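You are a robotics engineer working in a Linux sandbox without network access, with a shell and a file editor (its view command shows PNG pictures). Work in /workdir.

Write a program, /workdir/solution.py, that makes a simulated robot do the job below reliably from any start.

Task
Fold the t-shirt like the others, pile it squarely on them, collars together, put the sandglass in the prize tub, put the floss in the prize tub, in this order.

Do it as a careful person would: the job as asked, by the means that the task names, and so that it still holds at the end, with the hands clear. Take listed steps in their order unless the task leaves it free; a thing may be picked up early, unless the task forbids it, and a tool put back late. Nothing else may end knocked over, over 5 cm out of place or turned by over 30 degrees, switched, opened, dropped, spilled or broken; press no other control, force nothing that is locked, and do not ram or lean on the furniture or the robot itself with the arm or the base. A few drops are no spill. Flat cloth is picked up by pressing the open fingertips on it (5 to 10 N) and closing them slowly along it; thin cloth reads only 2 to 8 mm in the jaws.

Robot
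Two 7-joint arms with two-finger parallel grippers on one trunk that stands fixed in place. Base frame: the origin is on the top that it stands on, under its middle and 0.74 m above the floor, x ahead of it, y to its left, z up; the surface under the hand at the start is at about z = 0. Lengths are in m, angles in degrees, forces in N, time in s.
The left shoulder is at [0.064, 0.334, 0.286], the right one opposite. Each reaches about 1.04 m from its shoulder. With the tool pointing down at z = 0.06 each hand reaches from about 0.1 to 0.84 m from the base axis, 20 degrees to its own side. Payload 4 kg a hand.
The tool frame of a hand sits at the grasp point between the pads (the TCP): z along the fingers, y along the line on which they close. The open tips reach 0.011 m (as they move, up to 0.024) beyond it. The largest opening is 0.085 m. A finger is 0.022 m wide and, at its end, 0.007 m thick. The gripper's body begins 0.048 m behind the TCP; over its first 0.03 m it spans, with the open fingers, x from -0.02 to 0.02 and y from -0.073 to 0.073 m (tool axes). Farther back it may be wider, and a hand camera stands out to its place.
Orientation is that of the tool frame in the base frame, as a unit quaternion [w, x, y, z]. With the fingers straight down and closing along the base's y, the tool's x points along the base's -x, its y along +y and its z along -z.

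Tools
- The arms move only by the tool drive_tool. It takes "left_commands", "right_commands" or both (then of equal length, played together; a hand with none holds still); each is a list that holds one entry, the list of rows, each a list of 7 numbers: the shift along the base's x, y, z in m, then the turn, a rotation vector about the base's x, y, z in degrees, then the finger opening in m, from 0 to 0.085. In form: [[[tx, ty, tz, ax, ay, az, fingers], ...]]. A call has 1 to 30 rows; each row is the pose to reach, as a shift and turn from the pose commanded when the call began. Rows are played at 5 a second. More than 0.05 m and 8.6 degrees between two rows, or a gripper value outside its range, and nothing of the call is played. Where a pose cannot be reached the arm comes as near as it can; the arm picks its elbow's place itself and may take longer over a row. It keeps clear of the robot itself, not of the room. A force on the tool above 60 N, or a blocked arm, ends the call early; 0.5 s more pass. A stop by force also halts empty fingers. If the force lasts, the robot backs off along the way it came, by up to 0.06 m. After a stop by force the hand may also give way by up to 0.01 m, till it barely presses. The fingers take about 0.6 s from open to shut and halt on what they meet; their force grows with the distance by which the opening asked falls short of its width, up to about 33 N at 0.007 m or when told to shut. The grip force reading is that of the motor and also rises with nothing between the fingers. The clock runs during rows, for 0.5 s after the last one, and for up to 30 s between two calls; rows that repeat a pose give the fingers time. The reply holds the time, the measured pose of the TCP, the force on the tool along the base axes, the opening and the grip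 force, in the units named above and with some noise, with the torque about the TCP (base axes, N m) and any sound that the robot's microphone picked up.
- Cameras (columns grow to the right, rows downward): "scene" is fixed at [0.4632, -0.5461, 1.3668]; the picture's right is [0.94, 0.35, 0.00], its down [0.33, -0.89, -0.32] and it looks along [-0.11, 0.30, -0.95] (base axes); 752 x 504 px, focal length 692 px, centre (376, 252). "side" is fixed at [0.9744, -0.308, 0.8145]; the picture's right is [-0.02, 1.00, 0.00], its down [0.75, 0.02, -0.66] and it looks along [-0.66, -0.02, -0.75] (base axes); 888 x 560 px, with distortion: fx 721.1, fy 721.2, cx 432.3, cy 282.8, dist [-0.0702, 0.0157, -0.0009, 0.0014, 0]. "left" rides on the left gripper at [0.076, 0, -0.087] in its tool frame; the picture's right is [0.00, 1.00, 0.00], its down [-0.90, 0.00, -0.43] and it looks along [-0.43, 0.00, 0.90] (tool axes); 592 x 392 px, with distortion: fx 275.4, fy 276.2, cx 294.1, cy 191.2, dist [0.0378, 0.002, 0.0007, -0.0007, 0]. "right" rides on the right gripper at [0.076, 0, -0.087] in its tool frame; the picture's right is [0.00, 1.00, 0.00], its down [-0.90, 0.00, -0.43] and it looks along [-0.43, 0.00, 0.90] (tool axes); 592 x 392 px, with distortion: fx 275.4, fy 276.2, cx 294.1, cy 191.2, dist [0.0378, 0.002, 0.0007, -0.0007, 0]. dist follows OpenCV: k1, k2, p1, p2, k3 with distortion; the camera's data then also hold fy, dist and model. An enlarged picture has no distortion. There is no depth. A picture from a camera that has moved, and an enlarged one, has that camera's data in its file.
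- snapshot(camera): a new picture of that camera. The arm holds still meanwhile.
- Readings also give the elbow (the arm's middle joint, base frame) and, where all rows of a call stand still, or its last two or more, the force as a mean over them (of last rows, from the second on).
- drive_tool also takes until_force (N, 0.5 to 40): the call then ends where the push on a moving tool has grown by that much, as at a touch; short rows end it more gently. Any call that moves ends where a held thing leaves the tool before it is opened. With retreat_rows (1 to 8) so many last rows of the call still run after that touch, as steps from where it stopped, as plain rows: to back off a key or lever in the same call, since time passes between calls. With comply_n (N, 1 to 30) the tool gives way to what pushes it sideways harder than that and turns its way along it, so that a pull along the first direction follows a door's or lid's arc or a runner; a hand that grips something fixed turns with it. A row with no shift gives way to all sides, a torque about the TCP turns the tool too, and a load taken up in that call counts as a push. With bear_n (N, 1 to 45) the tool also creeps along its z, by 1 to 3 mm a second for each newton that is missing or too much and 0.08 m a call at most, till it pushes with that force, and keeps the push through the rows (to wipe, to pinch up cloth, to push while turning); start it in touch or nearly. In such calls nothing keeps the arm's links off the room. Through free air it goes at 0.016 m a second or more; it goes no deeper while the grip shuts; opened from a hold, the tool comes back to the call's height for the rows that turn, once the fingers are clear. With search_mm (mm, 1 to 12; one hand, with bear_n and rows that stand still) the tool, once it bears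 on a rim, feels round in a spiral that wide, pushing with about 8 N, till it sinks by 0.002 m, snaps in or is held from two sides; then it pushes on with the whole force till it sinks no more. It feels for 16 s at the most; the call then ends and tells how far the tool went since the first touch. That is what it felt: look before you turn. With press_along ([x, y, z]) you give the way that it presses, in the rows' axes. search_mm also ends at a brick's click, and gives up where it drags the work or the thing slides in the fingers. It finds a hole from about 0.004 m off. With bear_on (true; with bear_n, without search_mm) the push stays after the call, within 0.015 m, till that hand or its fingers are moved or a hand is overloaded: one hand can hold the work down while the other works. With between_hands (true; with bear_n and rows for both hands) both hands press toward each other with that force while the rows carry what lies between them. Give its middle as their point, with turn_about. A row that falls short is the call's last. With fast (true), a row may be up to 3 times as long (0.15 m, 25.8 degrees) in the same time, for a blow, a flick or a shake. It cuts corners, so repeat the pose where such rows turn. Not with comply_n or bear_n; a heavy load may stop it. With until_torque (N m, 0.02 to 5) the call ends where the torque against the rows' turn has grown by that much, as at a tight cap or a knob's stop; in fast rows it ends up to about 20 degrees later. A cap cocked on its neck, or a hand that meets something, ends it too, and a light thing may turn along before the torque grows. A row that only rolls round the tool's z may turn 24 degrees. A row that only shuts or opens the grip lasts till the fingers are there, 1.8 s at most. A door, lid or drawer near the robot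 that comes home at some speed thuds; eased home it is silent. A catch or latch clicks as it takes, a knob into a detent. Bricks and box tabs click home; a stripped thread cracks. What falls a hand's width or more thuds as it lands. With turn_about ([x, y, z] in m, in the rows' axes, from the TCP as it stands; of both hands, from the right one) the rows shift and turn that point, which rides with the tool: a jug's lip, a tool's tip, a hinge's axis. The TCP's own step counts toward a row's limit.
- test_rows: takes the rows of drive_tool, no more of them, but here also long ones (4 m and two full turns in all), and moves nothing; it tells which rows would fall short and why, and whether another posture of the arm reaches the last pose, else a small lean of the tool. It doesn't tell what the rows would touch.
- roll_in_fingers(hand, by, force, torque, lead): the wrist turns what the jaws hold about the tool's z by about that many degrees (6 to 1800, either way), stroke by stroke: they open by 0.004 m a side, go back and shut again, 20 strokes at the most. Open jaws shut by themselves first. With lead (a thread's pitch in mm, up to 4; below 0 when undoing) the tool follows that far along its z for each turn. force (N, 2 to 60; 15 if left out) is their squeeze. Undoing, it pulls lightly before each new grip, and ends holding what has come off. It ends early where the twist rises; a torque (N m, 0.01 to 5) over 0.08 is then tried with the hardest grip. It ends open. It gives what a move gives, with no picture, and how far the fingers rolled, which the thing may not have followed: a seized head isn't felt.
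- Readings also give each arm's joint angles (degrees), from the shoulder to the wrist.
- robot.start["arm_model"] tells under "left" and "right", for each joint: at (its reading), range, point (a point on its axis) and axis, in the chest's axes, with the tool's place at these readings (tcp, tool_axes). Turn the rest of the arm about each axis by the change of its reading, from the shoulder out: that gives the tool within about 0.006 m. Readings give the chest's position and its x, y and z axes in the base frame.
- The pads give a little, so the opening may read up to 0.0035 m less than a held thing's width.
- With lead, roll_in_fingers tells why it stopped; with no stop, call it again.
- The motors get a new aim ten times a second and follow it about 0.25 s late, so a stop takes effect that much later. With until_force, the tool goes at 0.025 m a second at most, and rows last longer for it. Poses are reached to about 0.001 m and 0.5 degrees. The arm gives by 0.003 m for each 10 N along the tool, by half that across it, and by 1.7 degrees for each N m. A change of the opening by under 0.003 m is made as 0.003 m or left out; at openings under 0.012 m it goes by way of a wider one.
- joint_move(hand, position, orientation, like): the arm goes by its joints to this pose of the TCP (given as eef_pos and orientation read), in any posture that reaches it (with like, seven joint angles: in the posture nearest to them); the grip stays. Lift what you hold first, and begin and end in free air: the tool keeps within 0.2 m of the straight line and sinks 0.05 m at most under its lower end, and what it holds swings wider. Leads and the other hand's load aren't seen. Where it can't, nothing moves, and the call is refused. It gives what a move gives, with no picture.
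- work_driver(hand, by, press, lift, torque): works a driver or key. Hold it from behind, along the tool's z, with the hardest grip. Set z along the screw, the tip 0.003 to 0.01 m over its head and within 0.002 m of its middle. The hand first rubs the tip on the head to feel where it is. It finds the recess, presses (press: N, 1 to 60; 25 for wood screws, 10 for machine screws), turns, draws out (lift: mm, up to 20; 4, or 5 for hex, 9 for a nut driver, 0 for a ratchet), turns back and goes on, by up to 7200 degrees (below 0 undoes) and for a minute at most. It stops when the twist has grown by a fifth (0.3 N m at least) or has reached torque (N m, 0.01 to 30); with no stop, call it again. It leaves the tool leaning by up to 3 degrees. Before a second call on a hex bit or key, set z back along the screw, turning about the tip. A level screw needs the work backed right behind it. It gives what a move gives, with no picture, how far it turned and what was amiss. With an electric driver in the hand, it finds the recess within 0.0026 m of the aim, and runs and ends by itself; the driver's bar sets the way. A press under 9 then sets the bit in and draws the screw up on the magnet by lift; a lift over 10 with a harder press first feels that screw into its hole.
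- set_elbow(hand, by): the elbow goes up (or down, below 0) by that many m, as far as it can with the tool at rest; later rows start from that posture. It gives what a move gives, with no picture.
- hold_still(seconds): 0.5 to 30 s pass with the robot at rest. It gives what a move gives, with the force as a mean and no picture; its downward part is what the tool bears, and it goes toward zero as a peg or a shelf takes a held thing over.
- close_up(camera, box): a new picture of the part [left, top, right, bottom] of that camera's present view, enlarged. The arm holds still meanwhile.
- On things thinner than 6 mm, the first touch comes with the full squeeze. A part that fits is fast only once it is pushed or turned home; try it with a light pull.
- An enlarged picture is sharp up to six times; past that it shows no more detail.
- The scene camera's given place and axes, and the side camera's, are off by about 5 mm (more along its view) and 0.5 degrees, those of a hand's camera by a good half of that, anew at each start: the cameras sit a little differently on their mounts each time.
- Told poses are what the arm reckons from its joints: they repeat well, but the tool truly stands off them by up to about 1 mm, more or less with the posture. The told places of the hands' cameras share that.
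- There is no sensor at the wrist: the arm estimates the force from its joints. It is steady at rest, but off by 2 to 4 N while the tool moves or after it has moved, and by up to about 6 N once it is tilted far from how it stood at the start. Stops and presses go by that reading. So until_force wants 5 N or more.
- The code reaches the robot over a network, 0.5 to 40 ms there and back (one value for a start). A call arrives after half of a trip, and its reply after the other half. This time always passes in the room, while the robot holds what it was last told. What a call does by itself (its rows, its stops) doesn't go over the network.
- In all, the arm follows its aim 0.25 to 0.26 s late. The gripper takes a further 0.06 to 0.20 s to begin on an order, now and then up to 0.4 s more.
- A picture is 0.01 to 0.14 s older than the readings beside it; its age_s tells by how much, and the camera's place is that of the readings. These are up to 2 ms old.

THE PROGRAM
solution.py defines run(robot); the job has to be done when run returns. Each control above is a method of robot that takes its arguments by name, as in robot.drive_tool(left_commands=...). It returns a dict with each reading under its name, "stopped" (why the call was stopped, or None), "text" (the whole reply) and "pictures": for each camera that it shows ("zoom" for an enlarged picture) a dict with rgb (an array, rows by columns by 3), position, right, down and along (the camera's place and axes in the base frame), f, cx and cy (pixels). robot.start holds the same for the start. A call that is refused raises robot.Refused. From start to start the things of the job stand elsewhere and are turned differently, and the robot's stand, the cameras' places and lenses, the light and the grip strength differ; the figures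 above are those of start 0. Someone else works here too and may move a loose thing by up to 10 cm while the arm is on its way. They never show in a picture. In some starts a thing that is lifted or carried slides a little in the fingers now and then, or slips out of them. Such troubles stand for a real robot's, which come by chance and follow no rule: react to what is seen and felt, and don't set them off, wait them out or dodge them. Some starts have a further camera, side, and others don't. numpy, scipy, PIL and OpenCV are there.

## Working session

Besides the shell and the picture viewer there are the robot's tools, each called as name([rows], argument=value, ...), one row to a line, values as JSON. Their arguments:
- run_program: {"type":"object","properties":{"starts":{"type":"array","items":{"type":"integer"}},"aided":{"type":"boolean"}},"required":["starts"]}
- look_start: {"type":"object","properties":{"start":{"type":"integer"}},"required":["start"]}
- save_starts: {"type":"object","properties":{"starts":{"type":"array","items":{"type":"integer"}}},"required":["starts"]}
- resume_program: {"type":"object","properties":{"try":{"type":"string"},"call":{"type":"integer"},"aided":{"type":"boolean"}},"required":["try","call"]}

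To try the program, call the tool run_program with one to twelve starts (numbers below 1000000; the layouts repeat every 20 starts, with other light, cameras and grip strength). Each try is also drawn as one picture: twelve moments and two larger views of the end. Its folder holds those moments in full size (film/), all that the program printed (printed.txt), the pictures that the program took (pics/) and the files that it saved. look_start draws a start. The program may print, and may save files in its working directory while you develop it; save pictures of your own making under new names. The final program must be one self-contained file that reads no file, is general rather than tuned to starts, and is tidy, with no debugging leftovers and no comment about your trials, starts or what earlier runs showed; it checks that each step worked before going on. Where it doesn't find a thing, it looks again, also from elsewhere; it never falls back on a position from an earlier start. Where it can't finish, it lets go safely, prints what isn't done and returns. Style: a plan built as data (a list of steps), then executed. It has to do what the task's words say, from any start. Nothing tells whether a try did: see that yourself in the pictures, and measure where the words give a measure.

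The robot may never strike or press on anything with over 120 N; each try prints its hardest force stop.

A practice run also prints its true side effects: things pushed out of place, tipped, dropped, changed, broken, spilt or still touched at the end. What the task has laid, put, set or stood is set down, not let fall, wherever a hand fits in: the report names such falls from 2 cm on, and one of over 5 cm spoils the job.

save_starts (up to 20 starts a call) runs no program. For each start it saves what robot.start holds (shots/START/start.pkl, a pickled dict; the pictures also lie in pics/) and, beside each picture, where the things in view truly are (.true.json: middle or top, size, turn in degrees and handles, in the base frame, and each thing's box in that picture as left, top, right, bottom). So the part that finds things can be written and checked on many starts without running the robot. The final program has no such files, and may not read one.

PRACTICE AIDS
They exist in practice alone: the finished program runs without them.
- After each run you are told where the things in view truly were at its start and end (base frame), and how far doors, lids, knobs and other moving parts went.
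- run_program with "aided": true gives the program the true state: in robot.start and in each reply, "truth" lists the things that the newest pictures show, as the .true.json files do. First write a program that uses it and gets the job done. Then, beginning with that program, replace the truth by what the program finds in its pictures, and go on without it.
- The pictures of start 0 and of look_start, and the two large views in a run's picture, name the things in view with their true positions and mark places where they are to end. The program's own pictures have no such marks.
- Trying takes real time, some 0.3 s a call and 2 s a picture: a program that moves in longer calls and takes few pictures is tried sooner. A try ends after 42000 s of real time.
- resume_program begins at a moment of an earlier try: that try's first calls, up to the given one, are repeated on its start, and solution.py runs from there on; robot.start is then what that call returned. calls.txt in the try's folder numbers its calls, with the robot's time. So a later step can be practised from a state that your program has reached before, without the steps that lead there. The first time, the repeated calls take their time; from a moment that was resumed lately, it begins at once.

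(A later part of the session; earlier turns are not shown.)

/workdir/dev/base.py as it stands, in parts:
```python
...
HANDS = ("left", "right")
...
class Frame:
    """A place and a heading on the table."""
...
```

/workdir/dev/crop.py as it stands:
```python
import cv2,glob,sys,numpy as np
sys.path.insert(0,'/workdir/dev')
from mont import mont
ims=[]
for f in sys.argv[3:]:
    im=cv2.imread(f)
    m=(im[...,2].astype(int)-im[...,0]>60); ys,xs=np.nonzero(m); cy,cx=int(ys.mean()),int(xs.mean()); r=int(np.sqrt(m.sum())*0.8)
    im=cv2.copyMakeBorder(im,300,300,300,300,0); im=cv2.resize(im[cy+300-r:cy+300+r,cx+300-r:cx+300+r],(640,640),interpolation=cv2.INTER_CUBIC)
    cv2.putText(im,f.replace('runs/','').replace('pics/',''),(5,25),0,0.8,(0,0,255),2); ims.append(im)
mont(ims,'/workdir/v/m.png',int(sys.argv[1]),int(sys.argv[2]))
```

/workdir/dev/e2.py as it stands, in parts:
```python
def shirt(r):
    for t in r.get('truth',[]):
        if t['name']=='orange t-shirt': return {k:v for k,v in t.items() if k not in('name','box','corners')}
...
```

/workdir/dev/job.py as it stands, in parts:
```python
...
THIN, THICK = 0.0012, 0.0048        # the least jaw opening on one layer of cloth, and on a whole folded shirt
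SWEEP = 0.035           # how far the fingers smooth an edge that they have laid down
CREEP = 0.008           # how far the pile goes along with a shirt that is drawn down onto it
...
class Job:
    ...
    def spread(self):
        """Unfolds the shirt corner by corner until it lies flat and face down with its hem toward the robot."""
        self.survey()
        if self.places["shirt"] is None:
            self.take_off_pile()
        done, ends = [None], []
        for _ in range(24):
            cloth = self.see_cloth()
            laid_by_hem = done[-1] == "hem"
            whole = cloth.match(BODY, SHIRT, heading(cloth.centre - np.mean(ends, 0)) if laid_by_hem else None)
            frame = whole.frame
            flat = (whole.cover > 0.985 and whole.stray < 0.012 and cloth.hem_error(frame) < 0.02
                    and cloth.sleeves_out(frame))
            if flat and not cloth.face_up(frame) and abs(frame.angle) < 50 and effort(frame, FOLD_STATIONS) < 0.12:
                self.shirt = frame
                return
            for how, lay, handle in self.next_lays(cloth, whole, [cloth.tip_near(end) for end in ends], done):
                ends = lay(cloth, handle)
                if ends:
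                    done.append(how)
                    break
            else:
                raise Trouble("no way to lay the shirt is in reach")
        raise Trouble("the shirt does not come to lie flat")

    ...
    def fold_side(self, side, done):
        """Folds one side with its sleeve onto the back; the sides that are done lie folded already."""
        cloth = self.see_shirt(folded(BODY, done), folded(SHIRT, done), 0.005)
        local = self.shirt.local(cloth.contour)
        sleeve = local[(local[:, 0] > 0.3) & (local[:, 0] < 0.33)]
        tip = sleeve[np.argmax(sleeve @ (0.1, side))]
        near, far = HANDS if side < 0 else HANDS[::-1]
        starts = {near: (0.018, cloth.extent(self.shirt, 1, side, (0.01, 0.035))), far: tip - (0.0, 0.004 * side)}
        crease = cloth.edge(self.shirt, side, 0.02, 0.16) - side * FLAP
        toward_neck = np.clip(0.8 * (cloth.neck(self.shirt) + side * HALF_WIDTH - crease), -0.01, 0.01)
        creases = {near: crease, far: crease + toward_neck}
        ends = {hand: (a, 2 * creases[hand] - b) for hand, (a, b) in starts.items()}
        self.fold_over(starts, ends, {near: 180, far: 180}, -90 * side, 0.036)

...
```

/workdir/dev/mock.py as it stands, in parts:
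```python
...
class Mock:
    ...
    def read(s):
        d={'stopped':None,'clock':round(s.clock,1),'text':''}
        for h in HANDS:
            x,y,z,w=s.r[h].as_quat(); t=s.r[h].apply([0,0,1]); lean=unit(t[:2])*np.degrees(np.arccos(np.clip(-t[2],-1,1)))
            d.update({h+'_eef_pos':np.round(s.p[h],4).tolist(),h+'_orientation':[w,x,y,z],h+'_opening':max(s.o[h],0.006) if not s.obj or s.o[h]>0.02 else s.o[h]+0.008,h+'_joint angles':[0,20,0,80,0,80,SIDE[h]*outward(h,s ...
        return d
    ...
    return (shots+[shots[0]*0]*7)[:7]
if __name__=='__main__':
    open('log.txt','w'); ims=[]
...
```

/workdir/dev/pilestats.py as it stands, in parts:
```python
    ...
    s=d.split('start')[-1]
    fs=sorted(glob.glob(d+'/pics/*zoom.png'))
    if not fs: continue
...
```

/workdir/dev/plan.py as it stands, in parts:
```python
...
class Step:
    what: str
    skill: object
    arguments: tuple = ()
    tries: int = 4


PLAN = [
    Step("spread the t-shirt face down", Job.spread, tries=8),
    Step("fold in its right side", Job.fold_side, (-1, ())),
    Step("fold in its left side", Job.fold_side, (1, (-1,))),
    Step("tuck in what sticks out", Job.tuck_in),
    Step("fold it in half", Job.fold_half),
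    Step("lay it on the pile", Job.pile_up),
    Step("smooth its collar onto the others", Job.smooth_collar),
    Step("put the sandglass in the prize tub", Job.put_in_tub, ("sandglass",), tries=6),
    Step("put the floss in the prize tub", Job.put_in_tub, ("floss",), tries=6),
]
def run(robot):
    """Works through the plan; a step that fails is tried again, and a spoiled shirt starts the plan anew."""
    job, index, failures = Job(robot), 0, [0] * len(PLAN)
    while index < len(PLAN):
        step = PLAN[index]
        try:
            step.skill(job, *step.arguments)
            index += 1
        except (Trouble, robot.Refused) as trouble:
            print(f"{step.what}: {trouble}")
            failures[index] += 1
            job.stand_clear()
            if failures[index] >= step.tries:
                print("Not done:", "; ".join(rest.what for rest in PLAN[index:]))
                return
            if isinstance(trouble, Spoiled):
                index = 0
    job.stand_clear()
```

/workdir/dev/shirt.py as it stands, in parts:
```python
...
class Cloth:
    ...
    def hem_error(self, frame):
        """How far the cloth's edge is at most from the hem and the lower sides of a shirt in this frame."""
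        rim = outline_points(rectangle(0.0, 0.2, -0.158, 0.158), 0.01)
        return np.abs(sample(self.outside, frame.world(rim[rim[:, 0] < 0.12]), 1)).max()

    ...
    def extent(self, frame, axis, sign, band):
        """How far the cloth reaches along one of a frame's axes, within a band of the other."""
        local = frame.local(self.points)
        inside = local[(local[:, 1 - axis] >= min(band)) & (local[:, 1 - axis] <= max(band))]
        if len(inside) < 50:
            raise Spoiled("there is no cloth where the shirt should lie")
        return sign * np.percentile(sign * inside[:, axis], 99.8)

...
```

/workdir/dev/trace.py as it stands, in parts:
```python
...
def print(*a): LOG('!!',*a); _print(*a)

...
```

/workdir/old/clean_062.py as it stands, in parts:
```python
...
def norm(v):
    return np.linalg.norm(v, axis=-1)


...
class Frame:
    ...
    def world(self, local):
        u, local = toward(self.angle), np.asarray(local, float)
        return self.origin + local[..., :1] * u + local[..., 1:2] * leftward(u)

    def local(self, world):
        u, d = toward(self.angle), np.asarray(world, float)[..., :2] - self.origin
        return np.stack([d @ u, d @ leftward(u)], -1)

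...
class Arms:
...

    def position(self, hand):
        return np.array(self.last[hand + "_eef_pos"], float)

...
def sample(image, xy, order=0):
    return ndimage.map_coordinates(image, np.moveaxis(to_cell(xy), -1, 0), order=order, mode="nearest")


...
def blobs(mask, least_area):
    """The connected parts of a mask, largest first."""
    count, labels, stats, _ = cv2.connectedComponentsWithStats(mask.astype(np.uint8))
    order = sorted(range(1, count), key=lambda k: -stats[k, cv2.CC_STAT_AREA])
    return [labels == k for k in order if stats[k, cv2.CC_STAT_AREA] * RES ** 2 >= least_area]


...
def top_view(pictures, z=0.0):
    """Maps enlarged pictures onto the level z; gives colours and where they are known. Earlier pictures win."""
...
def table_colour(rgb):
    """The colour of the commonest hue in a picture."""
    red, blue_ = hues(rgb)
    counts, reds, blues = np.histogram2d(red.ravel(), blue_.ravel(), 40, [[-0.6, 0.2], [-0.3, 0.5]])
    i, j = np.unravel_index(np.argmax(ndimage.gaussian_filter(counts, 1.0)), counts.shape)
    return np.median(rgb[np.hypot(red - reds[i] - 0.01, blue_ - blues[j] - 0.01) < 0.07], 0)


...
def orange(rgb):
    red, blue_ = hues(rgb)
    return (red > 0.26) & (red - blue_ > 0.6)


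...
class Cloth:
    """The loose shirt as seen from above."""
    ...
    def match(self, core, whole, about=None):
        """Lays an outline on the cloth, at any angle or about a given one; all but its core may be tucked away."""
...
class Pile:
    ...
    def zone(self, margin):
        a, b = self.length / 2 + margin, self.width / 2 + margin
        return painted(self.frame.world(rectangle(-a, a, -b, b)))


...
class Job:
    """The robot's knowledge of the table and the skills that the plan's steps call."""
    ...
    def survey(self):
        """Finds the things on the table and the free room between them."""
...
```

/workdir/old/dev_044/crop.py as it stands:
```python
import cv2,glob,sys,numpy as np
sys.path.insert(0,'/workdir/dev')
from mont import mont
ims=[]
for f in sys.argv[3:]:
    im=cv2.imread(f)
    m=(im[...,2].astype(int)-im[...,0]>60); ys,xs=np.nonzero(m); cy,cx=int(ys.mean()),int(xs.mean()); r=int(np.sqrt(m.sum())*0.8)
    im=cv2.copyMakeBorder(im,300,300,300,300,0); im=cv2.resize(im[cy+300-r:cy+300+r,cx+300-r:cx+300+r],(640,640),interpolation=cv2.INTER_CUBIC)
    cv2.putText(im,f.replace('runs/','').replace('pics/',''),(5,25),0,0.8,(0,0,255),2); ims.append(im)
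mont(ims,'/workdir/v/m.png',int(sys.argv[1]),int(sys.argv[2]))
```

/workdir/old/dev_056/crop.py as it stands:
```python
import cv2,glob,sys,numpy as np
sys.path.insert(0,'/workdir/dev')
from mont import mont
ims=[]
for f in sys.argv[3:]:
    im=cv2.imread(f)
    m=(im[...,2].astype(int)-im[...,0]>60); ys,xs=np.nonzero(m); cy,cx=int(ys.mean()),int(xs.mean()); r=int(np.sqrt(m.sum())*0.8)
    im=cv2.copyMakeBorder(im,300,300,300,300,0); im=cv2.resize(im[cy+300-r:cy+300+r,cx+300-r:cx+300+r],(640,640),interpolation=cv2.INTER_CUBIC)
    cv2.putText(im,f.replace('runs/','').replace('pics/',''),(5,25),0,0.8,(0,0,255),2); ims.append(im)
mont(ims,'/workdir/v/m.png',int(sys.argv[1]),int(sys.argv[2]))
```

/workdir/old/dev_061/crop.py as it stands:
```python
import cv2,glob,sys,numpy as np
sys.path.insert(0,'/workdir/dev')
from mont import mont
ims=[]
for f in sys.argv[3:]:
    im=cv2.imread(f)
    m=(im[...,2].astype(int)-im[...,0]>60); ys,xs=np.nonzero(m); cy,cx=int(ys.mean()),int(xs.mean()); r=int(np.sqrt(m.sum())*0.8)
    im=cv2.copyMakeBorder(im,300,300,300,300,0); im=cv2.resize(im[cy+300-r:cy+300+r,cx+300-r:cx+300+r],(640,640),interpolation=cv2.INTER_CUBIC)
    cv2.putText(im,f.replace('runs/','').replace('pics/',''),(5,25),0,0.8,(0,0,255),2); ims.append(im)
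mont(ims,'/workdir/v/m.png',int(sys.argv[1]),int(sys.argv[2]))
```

View /workdir/v/piles062.png

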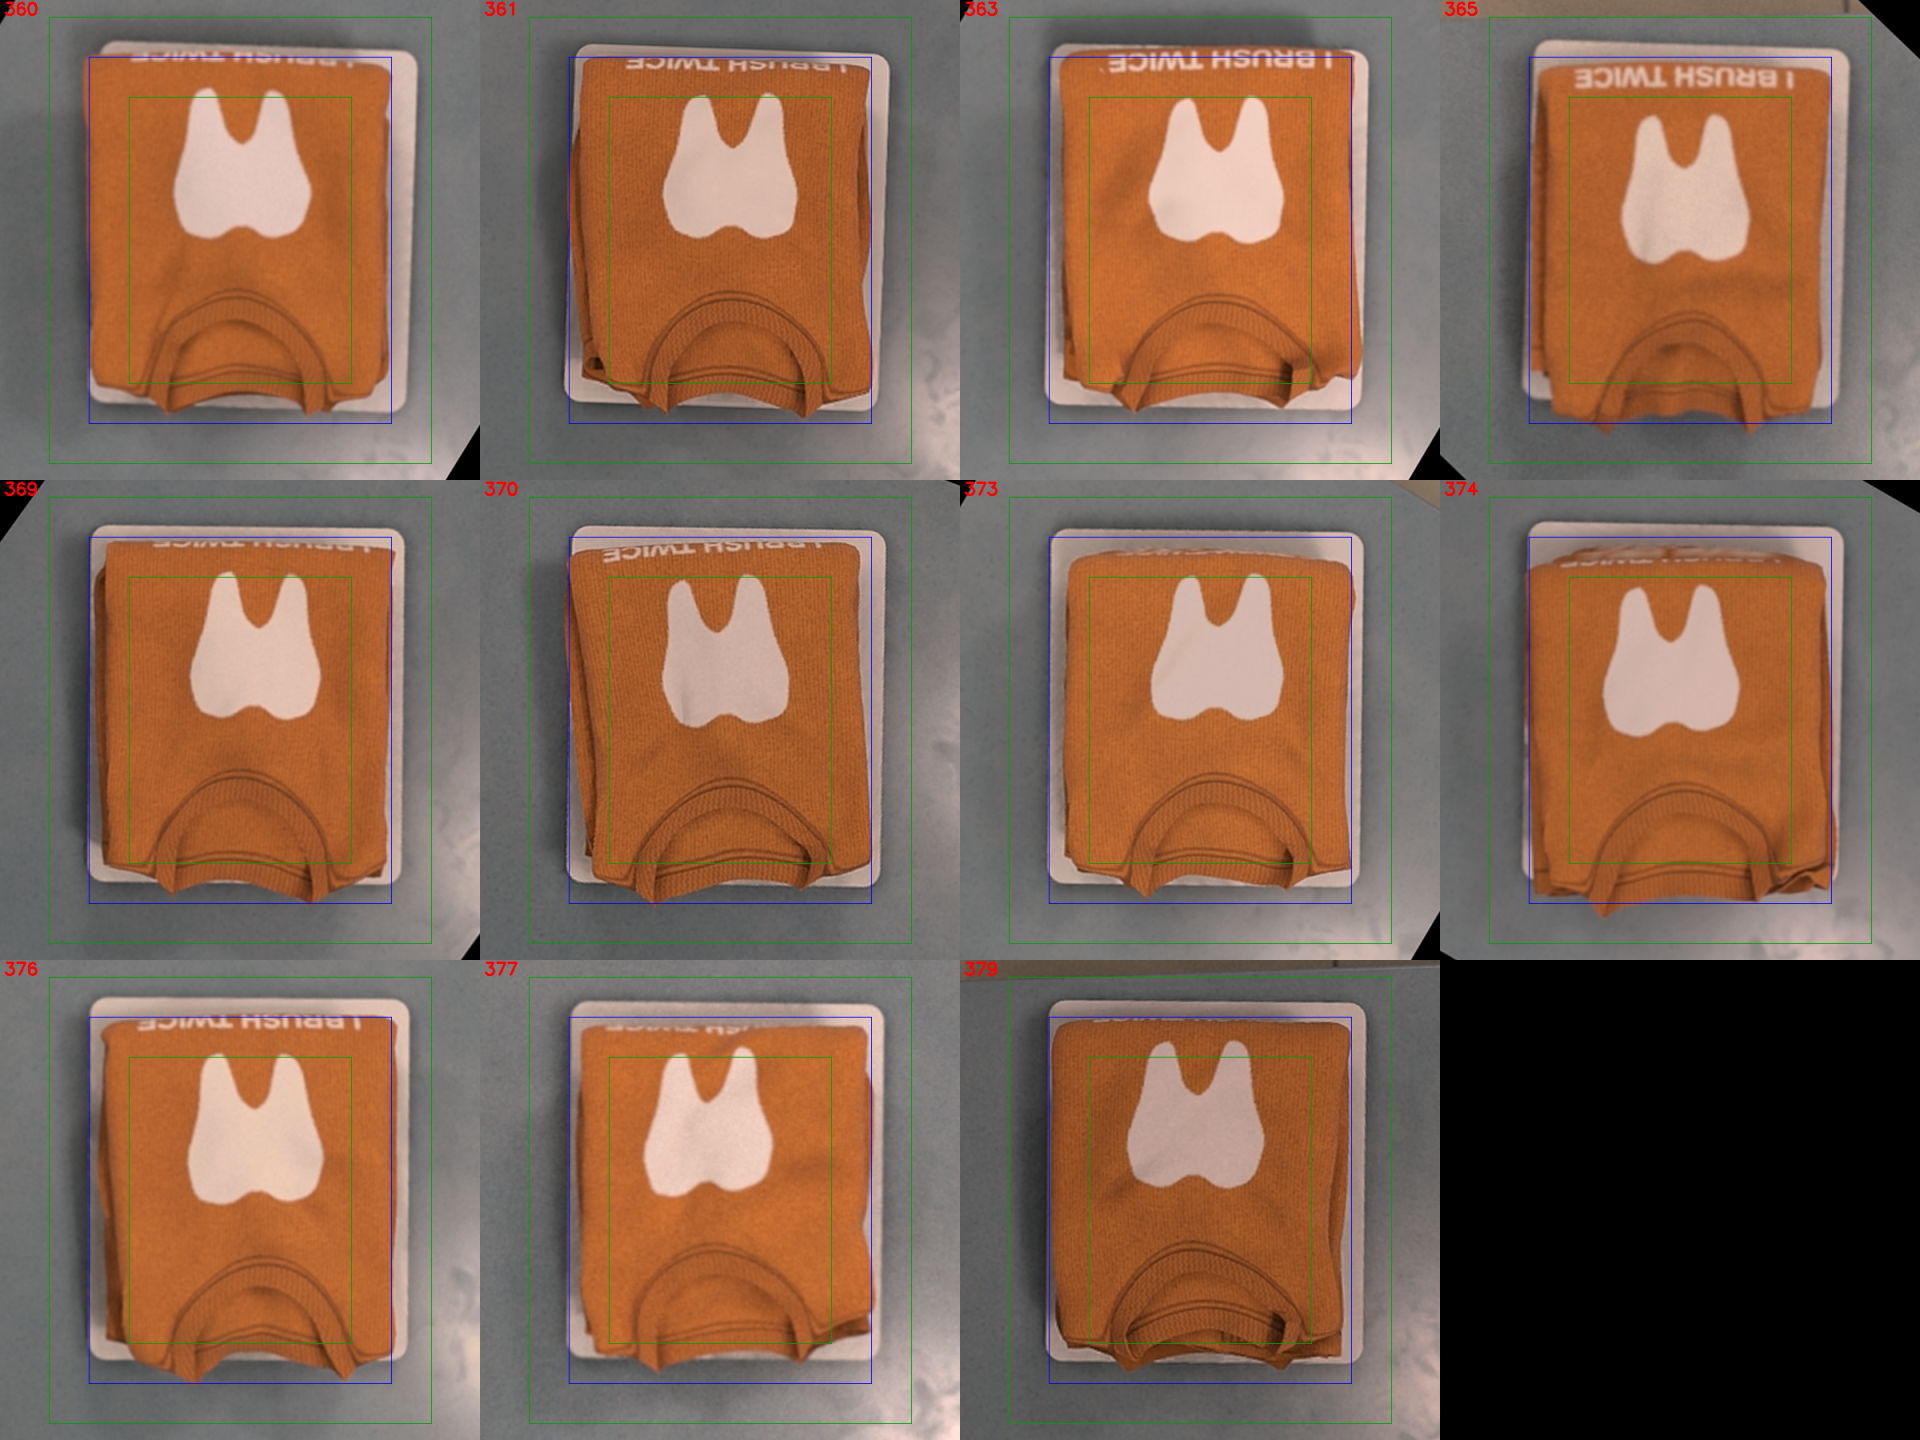

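View /workdir/v/m.png

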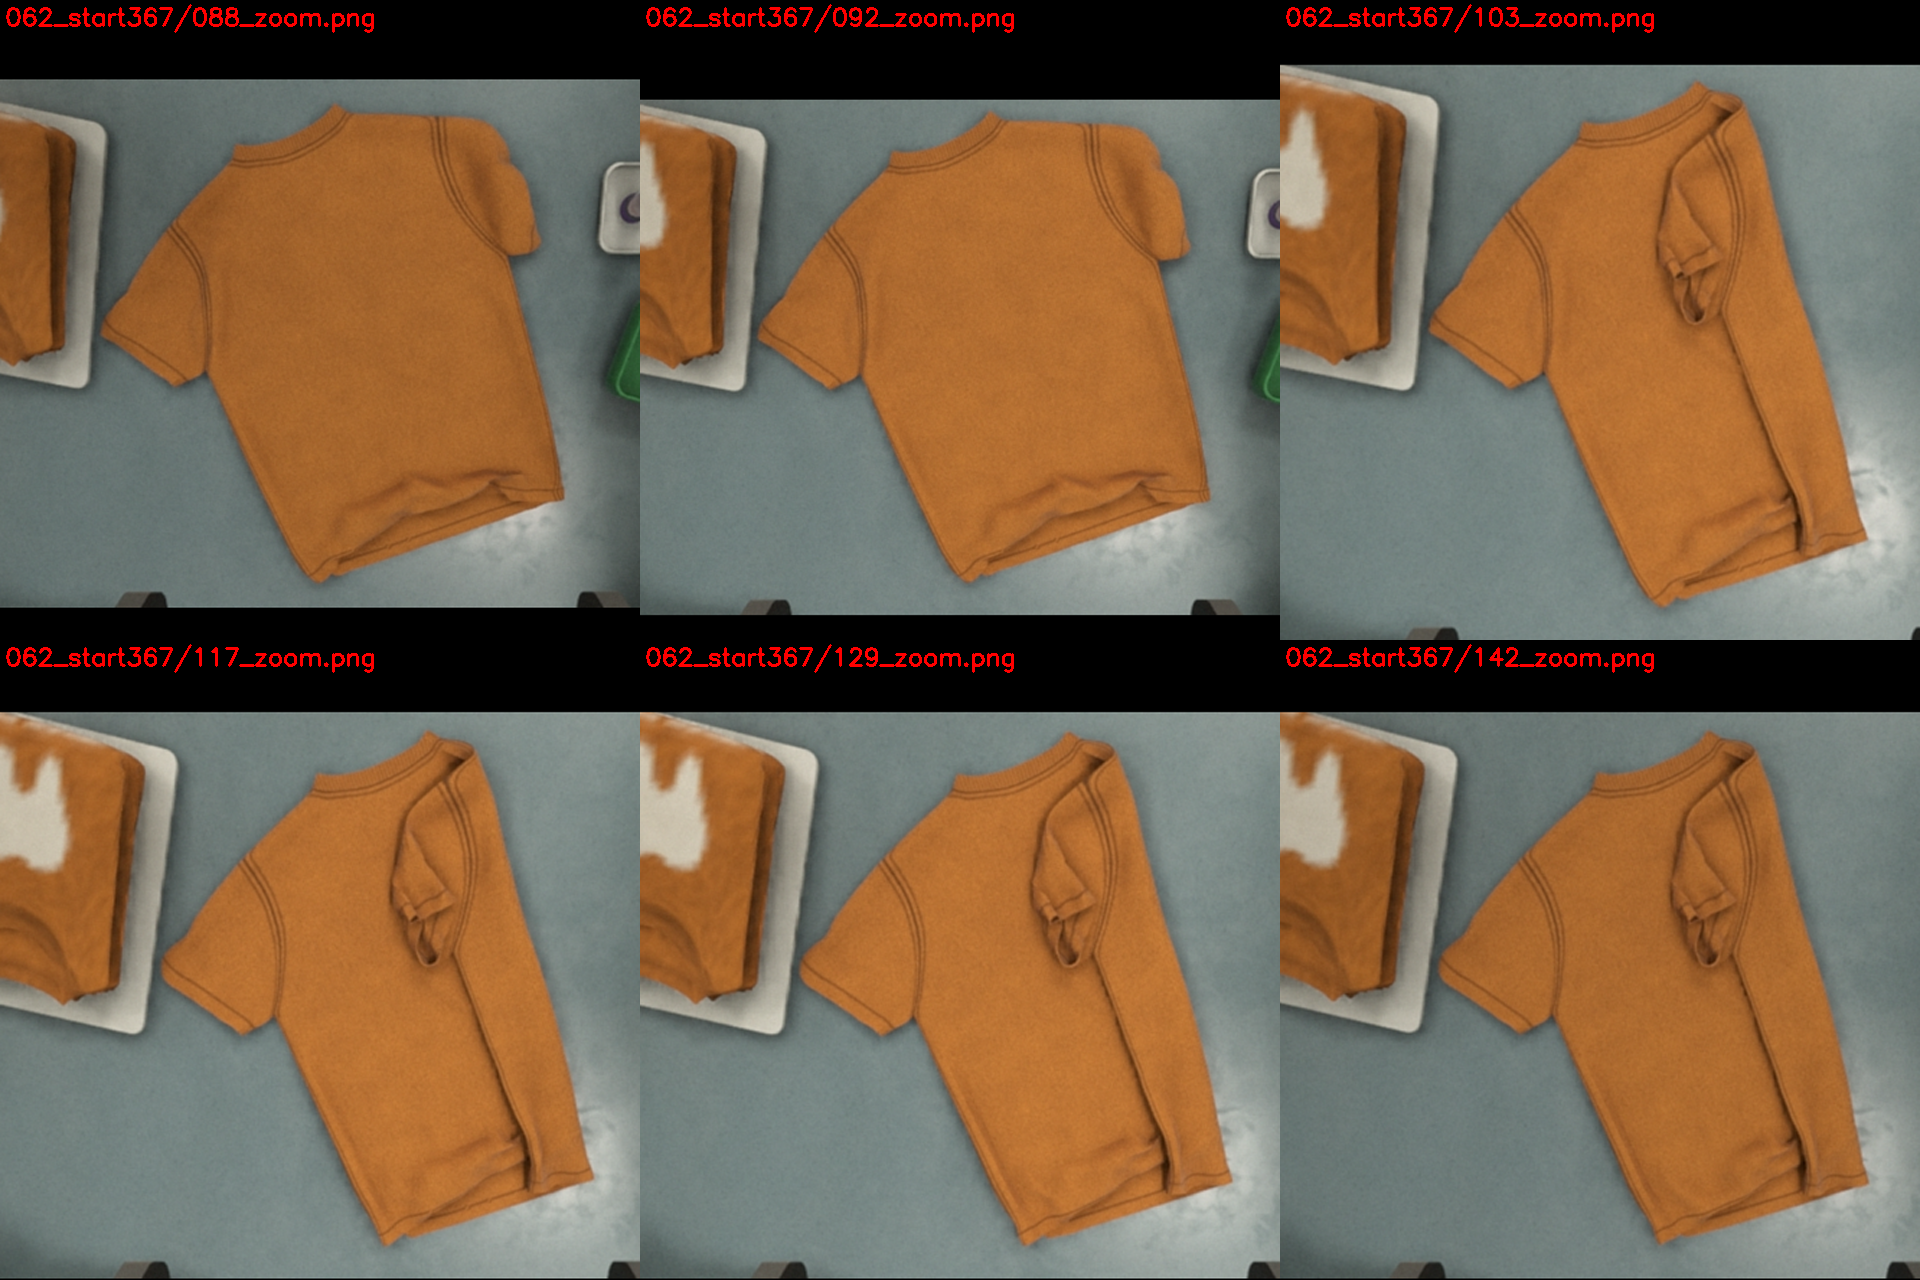

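View /workdir/runs/062_start367/film.png

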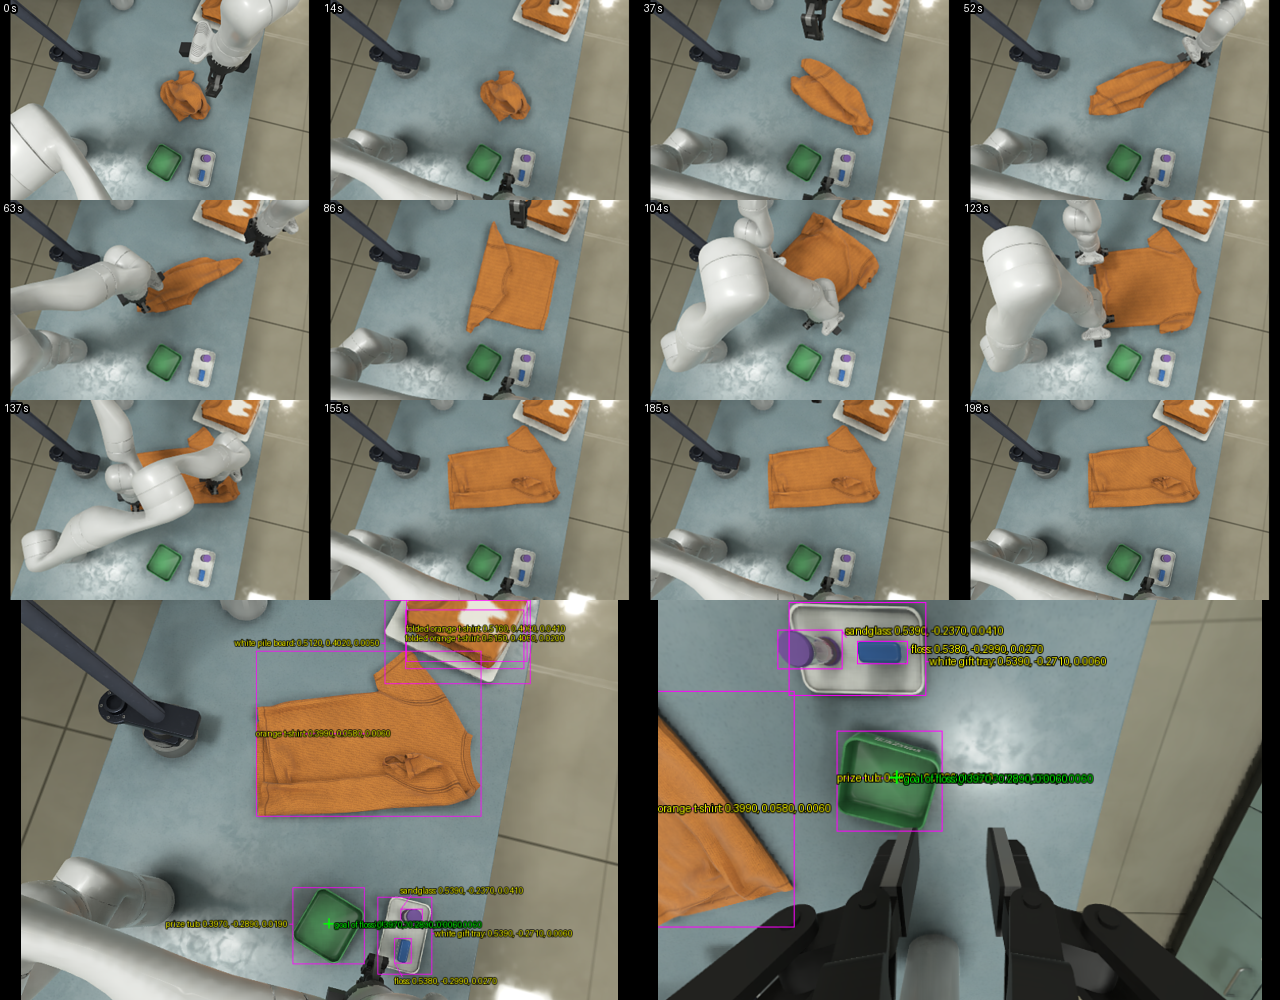

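```bash
cd /workdir && cat > dev/sleeveroom.py <<'E'
import sys,glob,json,cv2,numpy as np,importlib.util
from multiprocessing import Pool
sp=importlib.util.spec_from_file_location('S','/workdir/old/clean_062.py'); S=importlib.util.module_from_spec(sp); sys.modules['S']=S; sp.loader.exec_module(S)
def load(f):
    p={k:np.array(v) for k,v in json.load(open(f[:-4]+'.json')).items()}
    rgb=cv2.imread(f)[...,::-1].copy()
    p['rgb']=np.clip(rgb*(110./S.table_colour(rgb)),0,255).astype(np.uint8); return p
def one(d):
  try:
    fs=sorted(glob.glob(d+'/pics/*zoom.png'))
    class Eyes:
        def look_with_both(s,*a): return [load(f) for f in fs[:2]]
        def look(s,*a): return load(fs[2])
    j=S.Job.__new__(S.Job); j.eyes=Eyes(); j.pile=None; j.places={}; j.feel_height=lambda h,xy:0.05
    j.survey()
    pos=[np.array(json.load(open(f[:-4]+'.json'))['position']) for f in fs]
    near=[i for i in range(5,len(fs)) if S.norm(pos[i][:2]-j.pile.frame.origin)<0.08 and pos[i][2]<0.56]
    i=near[0]-4 if near else 9
    rgb,seen=S.top_view([load(fs[i])],0.005)
    c=S.Cloth(S.blobs(S.orange(rgb)&seen&~j.pile.zone(0.01),0.01)[0],rgb); m=c.match(S.BODY,S.SHIRT)
    l=m.frame.local(c.contour); sl=l[(l[:,0]>0.3)&(l[:,0]<0.33)]
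    tips=np.array([sl[np.argmax(sl@(0.1,s))] for s in (-1,1)])
    return '%s cover %.2f tips b %s room right/left mm %s'%(d[-3:],m.cover,np.round(tips[:,1],3),np.round(1000*S.sample(j.room,m.frame.world(tips))))
  except Exception as e: return d[-3:]+' '+repr(e)
if __name__=='__main__':
    ds=[d for r in sys.argv[1:] for d in sorted(glob.glob(f'/workdir/runs/{r}_start*'))]
    for r in map(one,ds): print(r)
E
python3 dev/sleeveroom.py 056 060 061 062; cat dev/full.sh
```

```text
302 cover 1.00 tips b [-0.202  0.194] room right/left mm [76. 78.]
304 cover 1.00 tips b [-0.208  0.205] room right/left mm [124.  60.]
305 cover 1.00 tips b [-0.201  0.201] room right/left mm [124.  84.]
307 cover 0.99 tips b [-0.175  0.201] room right/left mm [83. 61.]
308 cover 1.00 tips b [-0.2    0.206] room right/left mm [116.  92.]
310 cover 1.00 tips b [-0.204  0.204] room right/left mm [53. 49.]
311 cover 1.00 tips b [-0.204  0.212] room right/left mm [86. 70.]
314 cover 1.00 tips b [-0.241  0.245] room right/left mm [73. 48.]
315 cover 1.00 tips b [-0.178  0.184] room right/left mm [111.  67.]
316 cover 1.00 tips b [-0.188  0.204] room right/left mm [108.  80.]
317 cover 1.00 tips b [-0.199  0.201] room right/left mm [81. 84.]
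318 cover 1.00 tips b [-0.202  0.21 ] room right/left mm [ 66. 136.]
320 cover 1.00 tips b [-0.194  0.217] room right/left mm [124.  48.]
321 cover 1.00 tips b [-0.241  0.197] room right/left mm [ 33. 145.]
323 cover 1.00 tips b [-0.171  0.195] room right/left mm [177.  48.]
326 cover 1.00 tips b [-0.224  0.197] room right/left mm [67. 64.]
327 cover 1.00 tips b [-0.189  0.207] room right/left mm [76. 49.]
329 cover 1.00 tips b [-0.198  0.202] room right/left mm [112.  78.]
330 cover 0.87 tips b [-0.221  0.206] room right/left mm [62. 47.]
332 cover 1.00 tips b [-0.242  0.196] room right/left mm [93. 85.]
333 cover 1.00 tips b [-0.211  0.214] room right/left mm [150.  60.]
337 cover 1.00 tips b [-0.192  0.188] room right/left mm [85. 93.]
339 cover 1.00 tips b [-0.195  0.204] room right/left mm [95. 46.]
357 cover 1.00 tips b [-0.207  0.201] room right/left mm [84. 74.]
322 cover 1.00 tips b [-0.2    0.187] room right/left mm [78. 72.]
324 cover 1.00 tips b [-0.203  0.198] room right/left mm [151.  47.]
325 cover 1.00 tips b [-0.191  0.195] room right/left mm [118.  97.]
328 cover 1.00 tips b [-0.222  0.195] room right/left mm [ 66. 106.]
331 cover 1.00 tips b [-0.197  0.196] room right/left mm [96. 75.]
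334 cover 1.00 tips b [-0.23   0.245] room right/left mm [80. 44.]
335 cover 1.00 tips b [-0.197  0.208] room right/left mm [72. 62.]
336 cover 1.00 tips b [-0.186  0.202] room right/left mm [104.  91.]
338 cover 1.00 tips b [-0.197  0.201] room right/left mm [ 60. 141.]
347 cover 1.00 tips b [-0.21   0.205] room right/left mm [53. 68.]
360 cover 1.00 tips b [-0.213  0.202] room right/left mm [89. 88.]
361 cover 1.00 tips b [-0.2    0.197] room right/left mm [ 81. 154.]
363 cover 1.00 tips b [-0.196  0.208] room right/left mm [137.  41.]
365 cover 1.00 tips b [-0.205  0.197] room right/left mm [111.  95.]
367 cover 1.00 tips b [-0.199  0.247] room right/left mm [61. 17.]
369 cover 1.00 tips b [-0.195  0.202] room right/left mm [134.  49.]
370 cover 1.00 tips b [-0.189  0.197] room right/left mm [68. 48.]
373 cover 1.00 tips b [-0.202  0.222] room right/left mm [145.  82.]
374 cover 1.00 tips b [-0.211  0.199] room right/left mm [74. 57.]
376 cover 1.00 tips b [-0.2    0.194] room right/left mm [101.  82.]
377 cover 0.83 tips b [-0.089  0.248] room right/left mm [164.  39.]
379 cover 0.99 tips b [-0.182  0.213] room right/left mm [96. 67.]
#!/bin/bash
cd /workdir; cat dev/base.py dev/see.py dev/shirt.py dev/job.py dev/dbg.py dev/trace.py dev/plan.py "$@" > solution.py; python3 -c "import solution"
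```

```bash
cd /workdir && cp -r dev old/dev_062 && python3 - <<'E'
def anywhere(a,b):
    fs=[f for f in ('dev/base.py','dev/see.py','dev/shirt.py','dev/job.py','dev/plan.py') if a in open(f).read()]
    assert len(fs)==1,(a,fs); s=open(fs[0]).read(); assert s.count(a)==1,a; open(fs[0],'w').write(s.replace(a,b))
anywhere("""        near, far = HANDS if side < 0 else HANDS[::-1]
        starts = {near: (0.018, cloth.extent(self.shirt, 1, side, (0.01, 0.035))), far: tip - (0.0, 0.004 * side)}
""","""        inset = np.clip(FINGER_ROOM - sample(self.room, self.shirt.world([tip]))[0], 0.004, 0.06)
        near, far = HANDS if side < 0 else HANDS[::-1]
        starts = {near: (0.018, cloth.extent(self.shirt, 1, side, (0.01, 0.035))), far: tip - (0.0, inset * side)}
""")
anywhere("SWEEP = 0.035 ","FINGER_ROOM = 0.045     # how far a pinch on a sleeve keeps from the things beside it\nSWEEP = 0.035 ")
anywhere("""            flat = (whole.cover > 0.985 and whole.stray < 0.012 and cloth.hem_error(frame) < 0.02
""","""            flat = (laid_by_hem and whole.cover > 0.985 and whole.stray < 0.012 and cloth.hem_error(frame) < 0.02
""")
anywhere("    tries: int = 4\n","    tries: int = 6\n    on_shirt: bool = True\n")
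anywhere('Job.smooth_collar),','Job.smooth_collar, tries=4),')
anywhere('("sandglass",), tries=6)','("sandglass",), on_shirt=False)')
anywhere('("floss",), tries=6)','("floss",), on_shirt=False)')
anywhere('''    """Works through the plan; a step that fails is tried again, and a spoiled shirt starts the plan anew."""
''','''    """Works through the plan. A step that fails is tried again; the plan starts anew when the shirt is spoiled
    or a step on it has failed twice."""
''')
anywhere("            if isinstance(trouble, Spoiled):\n","            if isinstance(trouble, Spoiled) or (step.on_shirt and failures[index] % 2 == 0):\n")
E
cat dev/base.py dev/see.py dev/shirt.py dev/job.py dev/plan.py > /tmp/clean.py; diff old/clean_062.py /tmp/clean.py; awk 'length>120' /tmp/clean.py
cat /tmp/clean.py - > solution.py <<'E'


def _pick_up_thread(job):
    job.survey()
    job.shirt = Frame(np.zeros(2), 20.0)


PLAN[:2] = [Step("survey", _pick_up_thread, tries=1)]
del PLAN[-2:]
E
python3 -c "import solution; print([s.what for s in solution.PLAN])"
```

```text
747a748
> FINGER_ROOM = 0.045     # how far a pinch on a sleeve keeps from the things beside it
1124c1125
<             flat = (whole.cover > 0.985 and whole.stray < 0.012 and cloth.hem_error(frame) < 0.02
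---
>             flat = (laid_by_hem and whole.cover > 0.985 and whole.stray < 0.012 and cloth.hem_error(frame) < 0.02
1195a1197
>         inset = np.clip(FINGER_ROOM - sample(self.room, self.shirt.world([tip]))[0], 0.004, 0.06)
1197c1199
<         starts = {near: (0.018, cloth.extent(self.shirt, 1, side, (0.01, 0.035))), far: tip - (0.0, 0.004 * side)}
---
>         starts = {near: (0.018, cloth.extent(self.shirt, 1, side, (0.01, 0.035))), far: tip - (0.0, inset * side)}
1430c1432,1433
<     tries: int = 4
---
>     tries: int = 6
>     on_shirt: bool = True
1440,1442c1443,1445
<     Step("smooth its collar onto the others", Job.smooth_collar),
<     Step("put the sandglass in the prize tub", Job.put_in_tub, ("sandglass",), tries=6),
<     Step("put the floss in the prize tub", Job.put_in_tub, ("floss",), tries=6),
---
>     Step("smooth its collar onto the others", Job.smooth_collar, tries=4),
>     Step("put the sandglass in the prize tub", Job.put_in_tub, ("sandglass",), on_shirt=False),
>     Step("put the floss in the prize tub", Job.put_in_tub, ("floss",), on_shirt=False),
1447c1450,1451
<     """Works through the plan; a step that fails is tried again, and a spoiled shirt starts the plan anew."""
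---
>     """Works through the plan. A step that fails is tried again; the plan starts anew when the shirt is spoiled
>     or a step on it has failed twice."""
1461c1465
<             if isinstance(trouble, Spoiled):
---
>             if isinstance(trouble, Spoiled) or (step.on_shirt and failures[index] % 2 == 0):
['survey', 'fold in its left side', 'tuck in what sticks out', 'fold it in half', 'lay it on the pile', 'smooth its collar onto the others']
```

resume_program(try="062_start367", call=83)

```text
start 367: the program ran to its end; ended at 270 s after 99 calls; force stops 0; side effects: none; picture: runs/063_start367/film.png
truly, at the start (base frame, m): orange t-shirt middle [0.42, -0.033, 0.035], its own corners (two of the hem, then the upper outer ends) [[0.413, -0.077, 0.001], [0.393, -0.027, 0.002], [0.411, 0.083, 0.001], [0.478, -0.073, 0.001]], the middle of its top edge [0.421, -0.003, 0.056], 18% lying open; sandglass middle [0.539, -0.237, 0.041], turned -90.0 degrees; prize tub top [0.397, -0.289, 0.006], turned 73.0 degrees; floss middle [0.538, -0.299, 0.027], turned -90.0 degrees; prize tub middle [0.397, -0.289, 0.019], turned 73.0 degrees; white gift tray middle [0.539, -0.271, 0.006], turned -90.0 degrees
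truly, at the end (base frame, m): orange t-shirt middle [0.508, 0.394, 0.068], its own corners (two of the hem, then the upper outer ends) [[0.421, 0.379, 0.06], [0.436, 0.428, 0.055], [0.466, 0.412, 0.064], [0.51, 0.381, 0.065]], the middle of its top edge [0.399, 0.421, 0.053], 25% lying open; sandglass middle [0.539, -0.237, 0.041], turned -90.0 degrees; prize tub top [0.397, -0.289, 0.006], turned 73.0 degrees; floss middle [0.538, -0.299, 0.027], turned -90.0 degrees; folded orange t-shirt middle [0.498, 0.401, 0.041], turned 80.0 degrees; folded orange t-shirt middle [0.5, 0.402, 0.02], turned 77.0 degrees; white pile board middle [0.511, 0.396, 0.005], turned 79.0 degrees; prize tub middle [0.397, -0.289, 0.019], turned 73.0 degrees; white gift tray middle [0.539, -0.271, 0.006], turned -90.0 degrees
```

```bash
cd /workdir && cp /tmp/clean.py solution.py && d=$(ls -d runs/063* | head -1) && python3 dev/crop.py 4 480 $(ls $d/pics/*zoom.png | sed -n '4,10p;$p')
```

```text
(no output)
```

View /workdir/v/m.png

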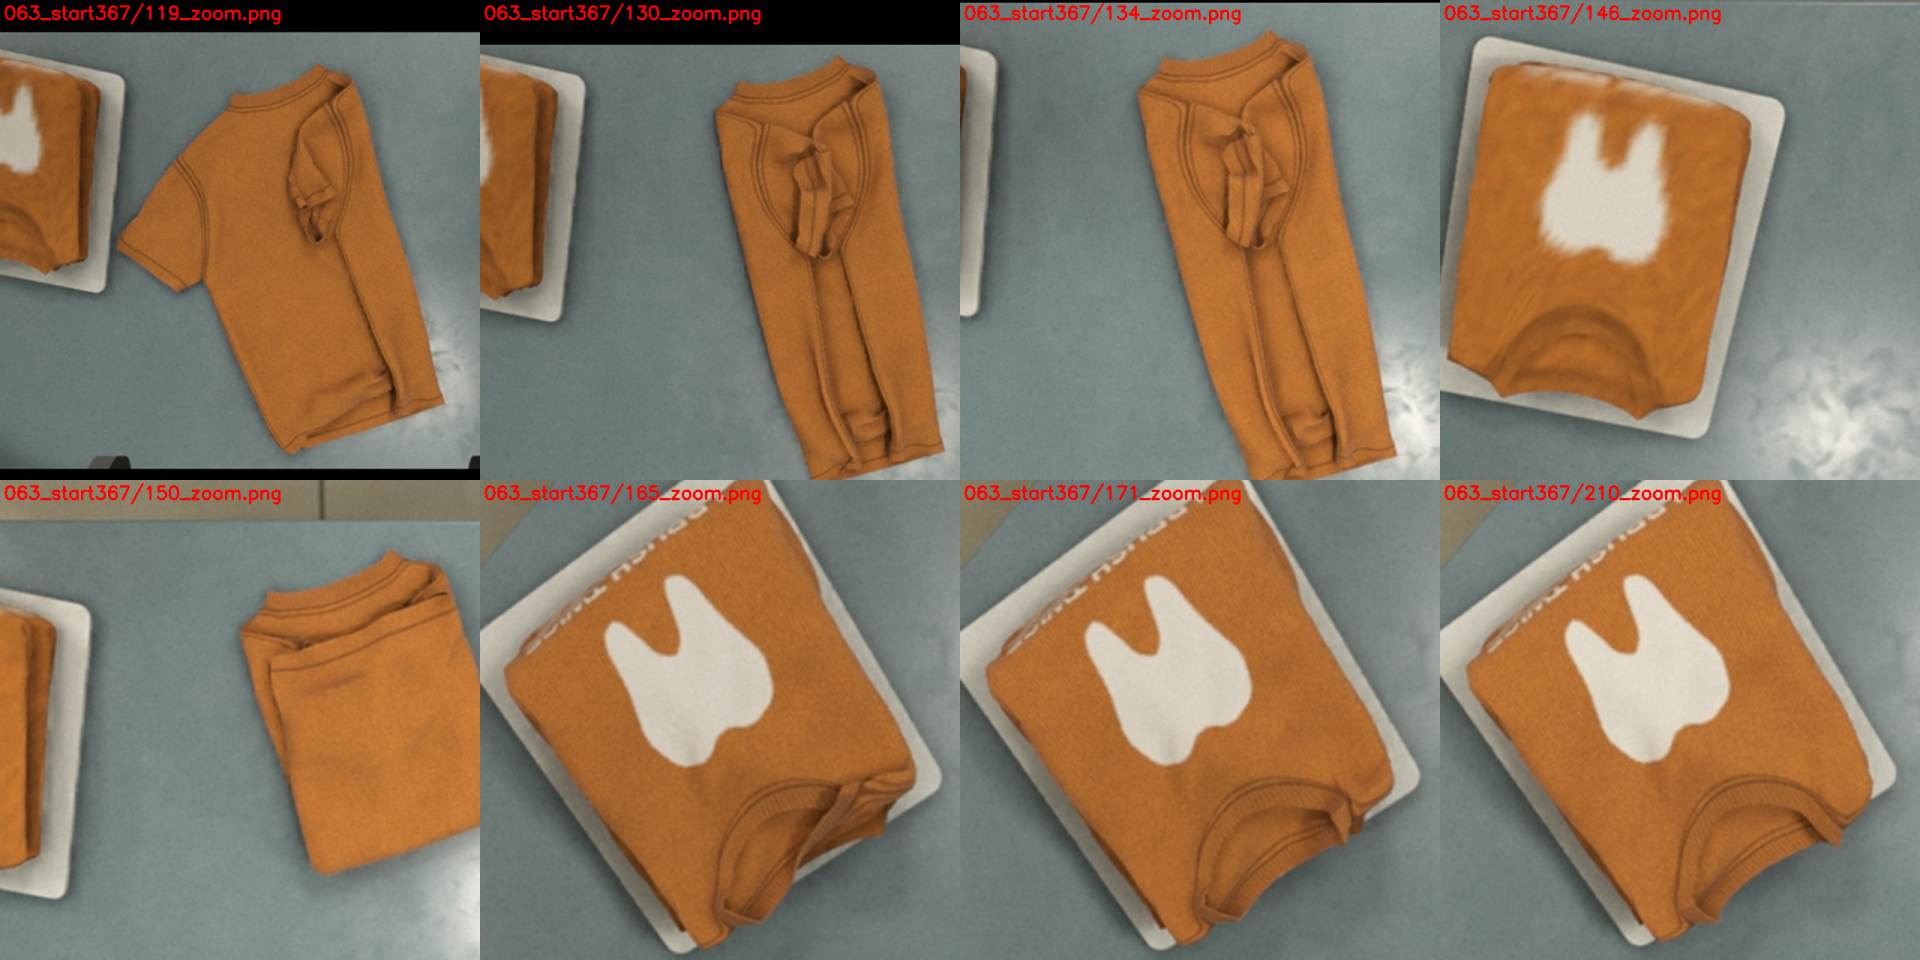

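```bash
cd /workdir && cat dev/base.py dev/see.py dev/shirt.py dev/job.py dev/plan.py > solution.py && python3 -c "import solution; print(len(solution.PLAN))" && cp solution.py old/clean_064.py && tail -46 solution.py; grep -c "_pick_up" solution.py
```

```text
9
        self.arms.travel({hand: rest_pose(hand) for hand in HANDS})


# ---------------------------------------------------------------- the plan

@dataclass
class Step:
    what: str
    skill: object
    arguments: tuple = ()
    tries: int = 6
    on_shirt: bool = True


PLAN = [
    Step("spread the t-shirt face down", Job.spread, tries=8),
    Step("fold in its right side", Job.fold_side, (-1, ())),
    Step("fold in its left side", Job.fold_side, (1, (-1,))),
    Step("tuck in what sticks out", Job.tuck_in),
    Step("fold it in half", Job.fold_half),
    Step("lay it on the pile", Job.pile_up),
    Step("smooth its collar onto the others", Job.smooth_collar, tries=4),
    Step("put the sandglass in the prize tub", Job.put_in_tub, ("sandglass",), on_shirt=False),
    Step("put the floss in the prize tub", Job.put_in_tub, ("floss",), on_shirt=False),
]


def run(robot):
    """Works through the plan. A step that fails is tried again; the plan starts anew when the shirt is spoiled
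    or a step on it has failed twice."""
    job, index, failures = Job(robot), 0, [0] * len(PLAN)
    while index < len(PLAN):
        step = PLAN[index]
        try:
            step.skill(job, *step.arguments)
            index += 1
        except (Trouble, robot.Refused) as trouble:
            print(f"{step.what}: {trouble}")
            failures[index] += 1
            job.stand_clear()
            if failures[index] >= step.tries:
                print("Not done:", "; ".join(rest.what for rest in PLAN[index:]))
                return
            if isinstance(trouble, Spoiled) or (step.on_shirt and failures[index] % 2 == 0):
                index = 0
    job.stand_clear()
0
```

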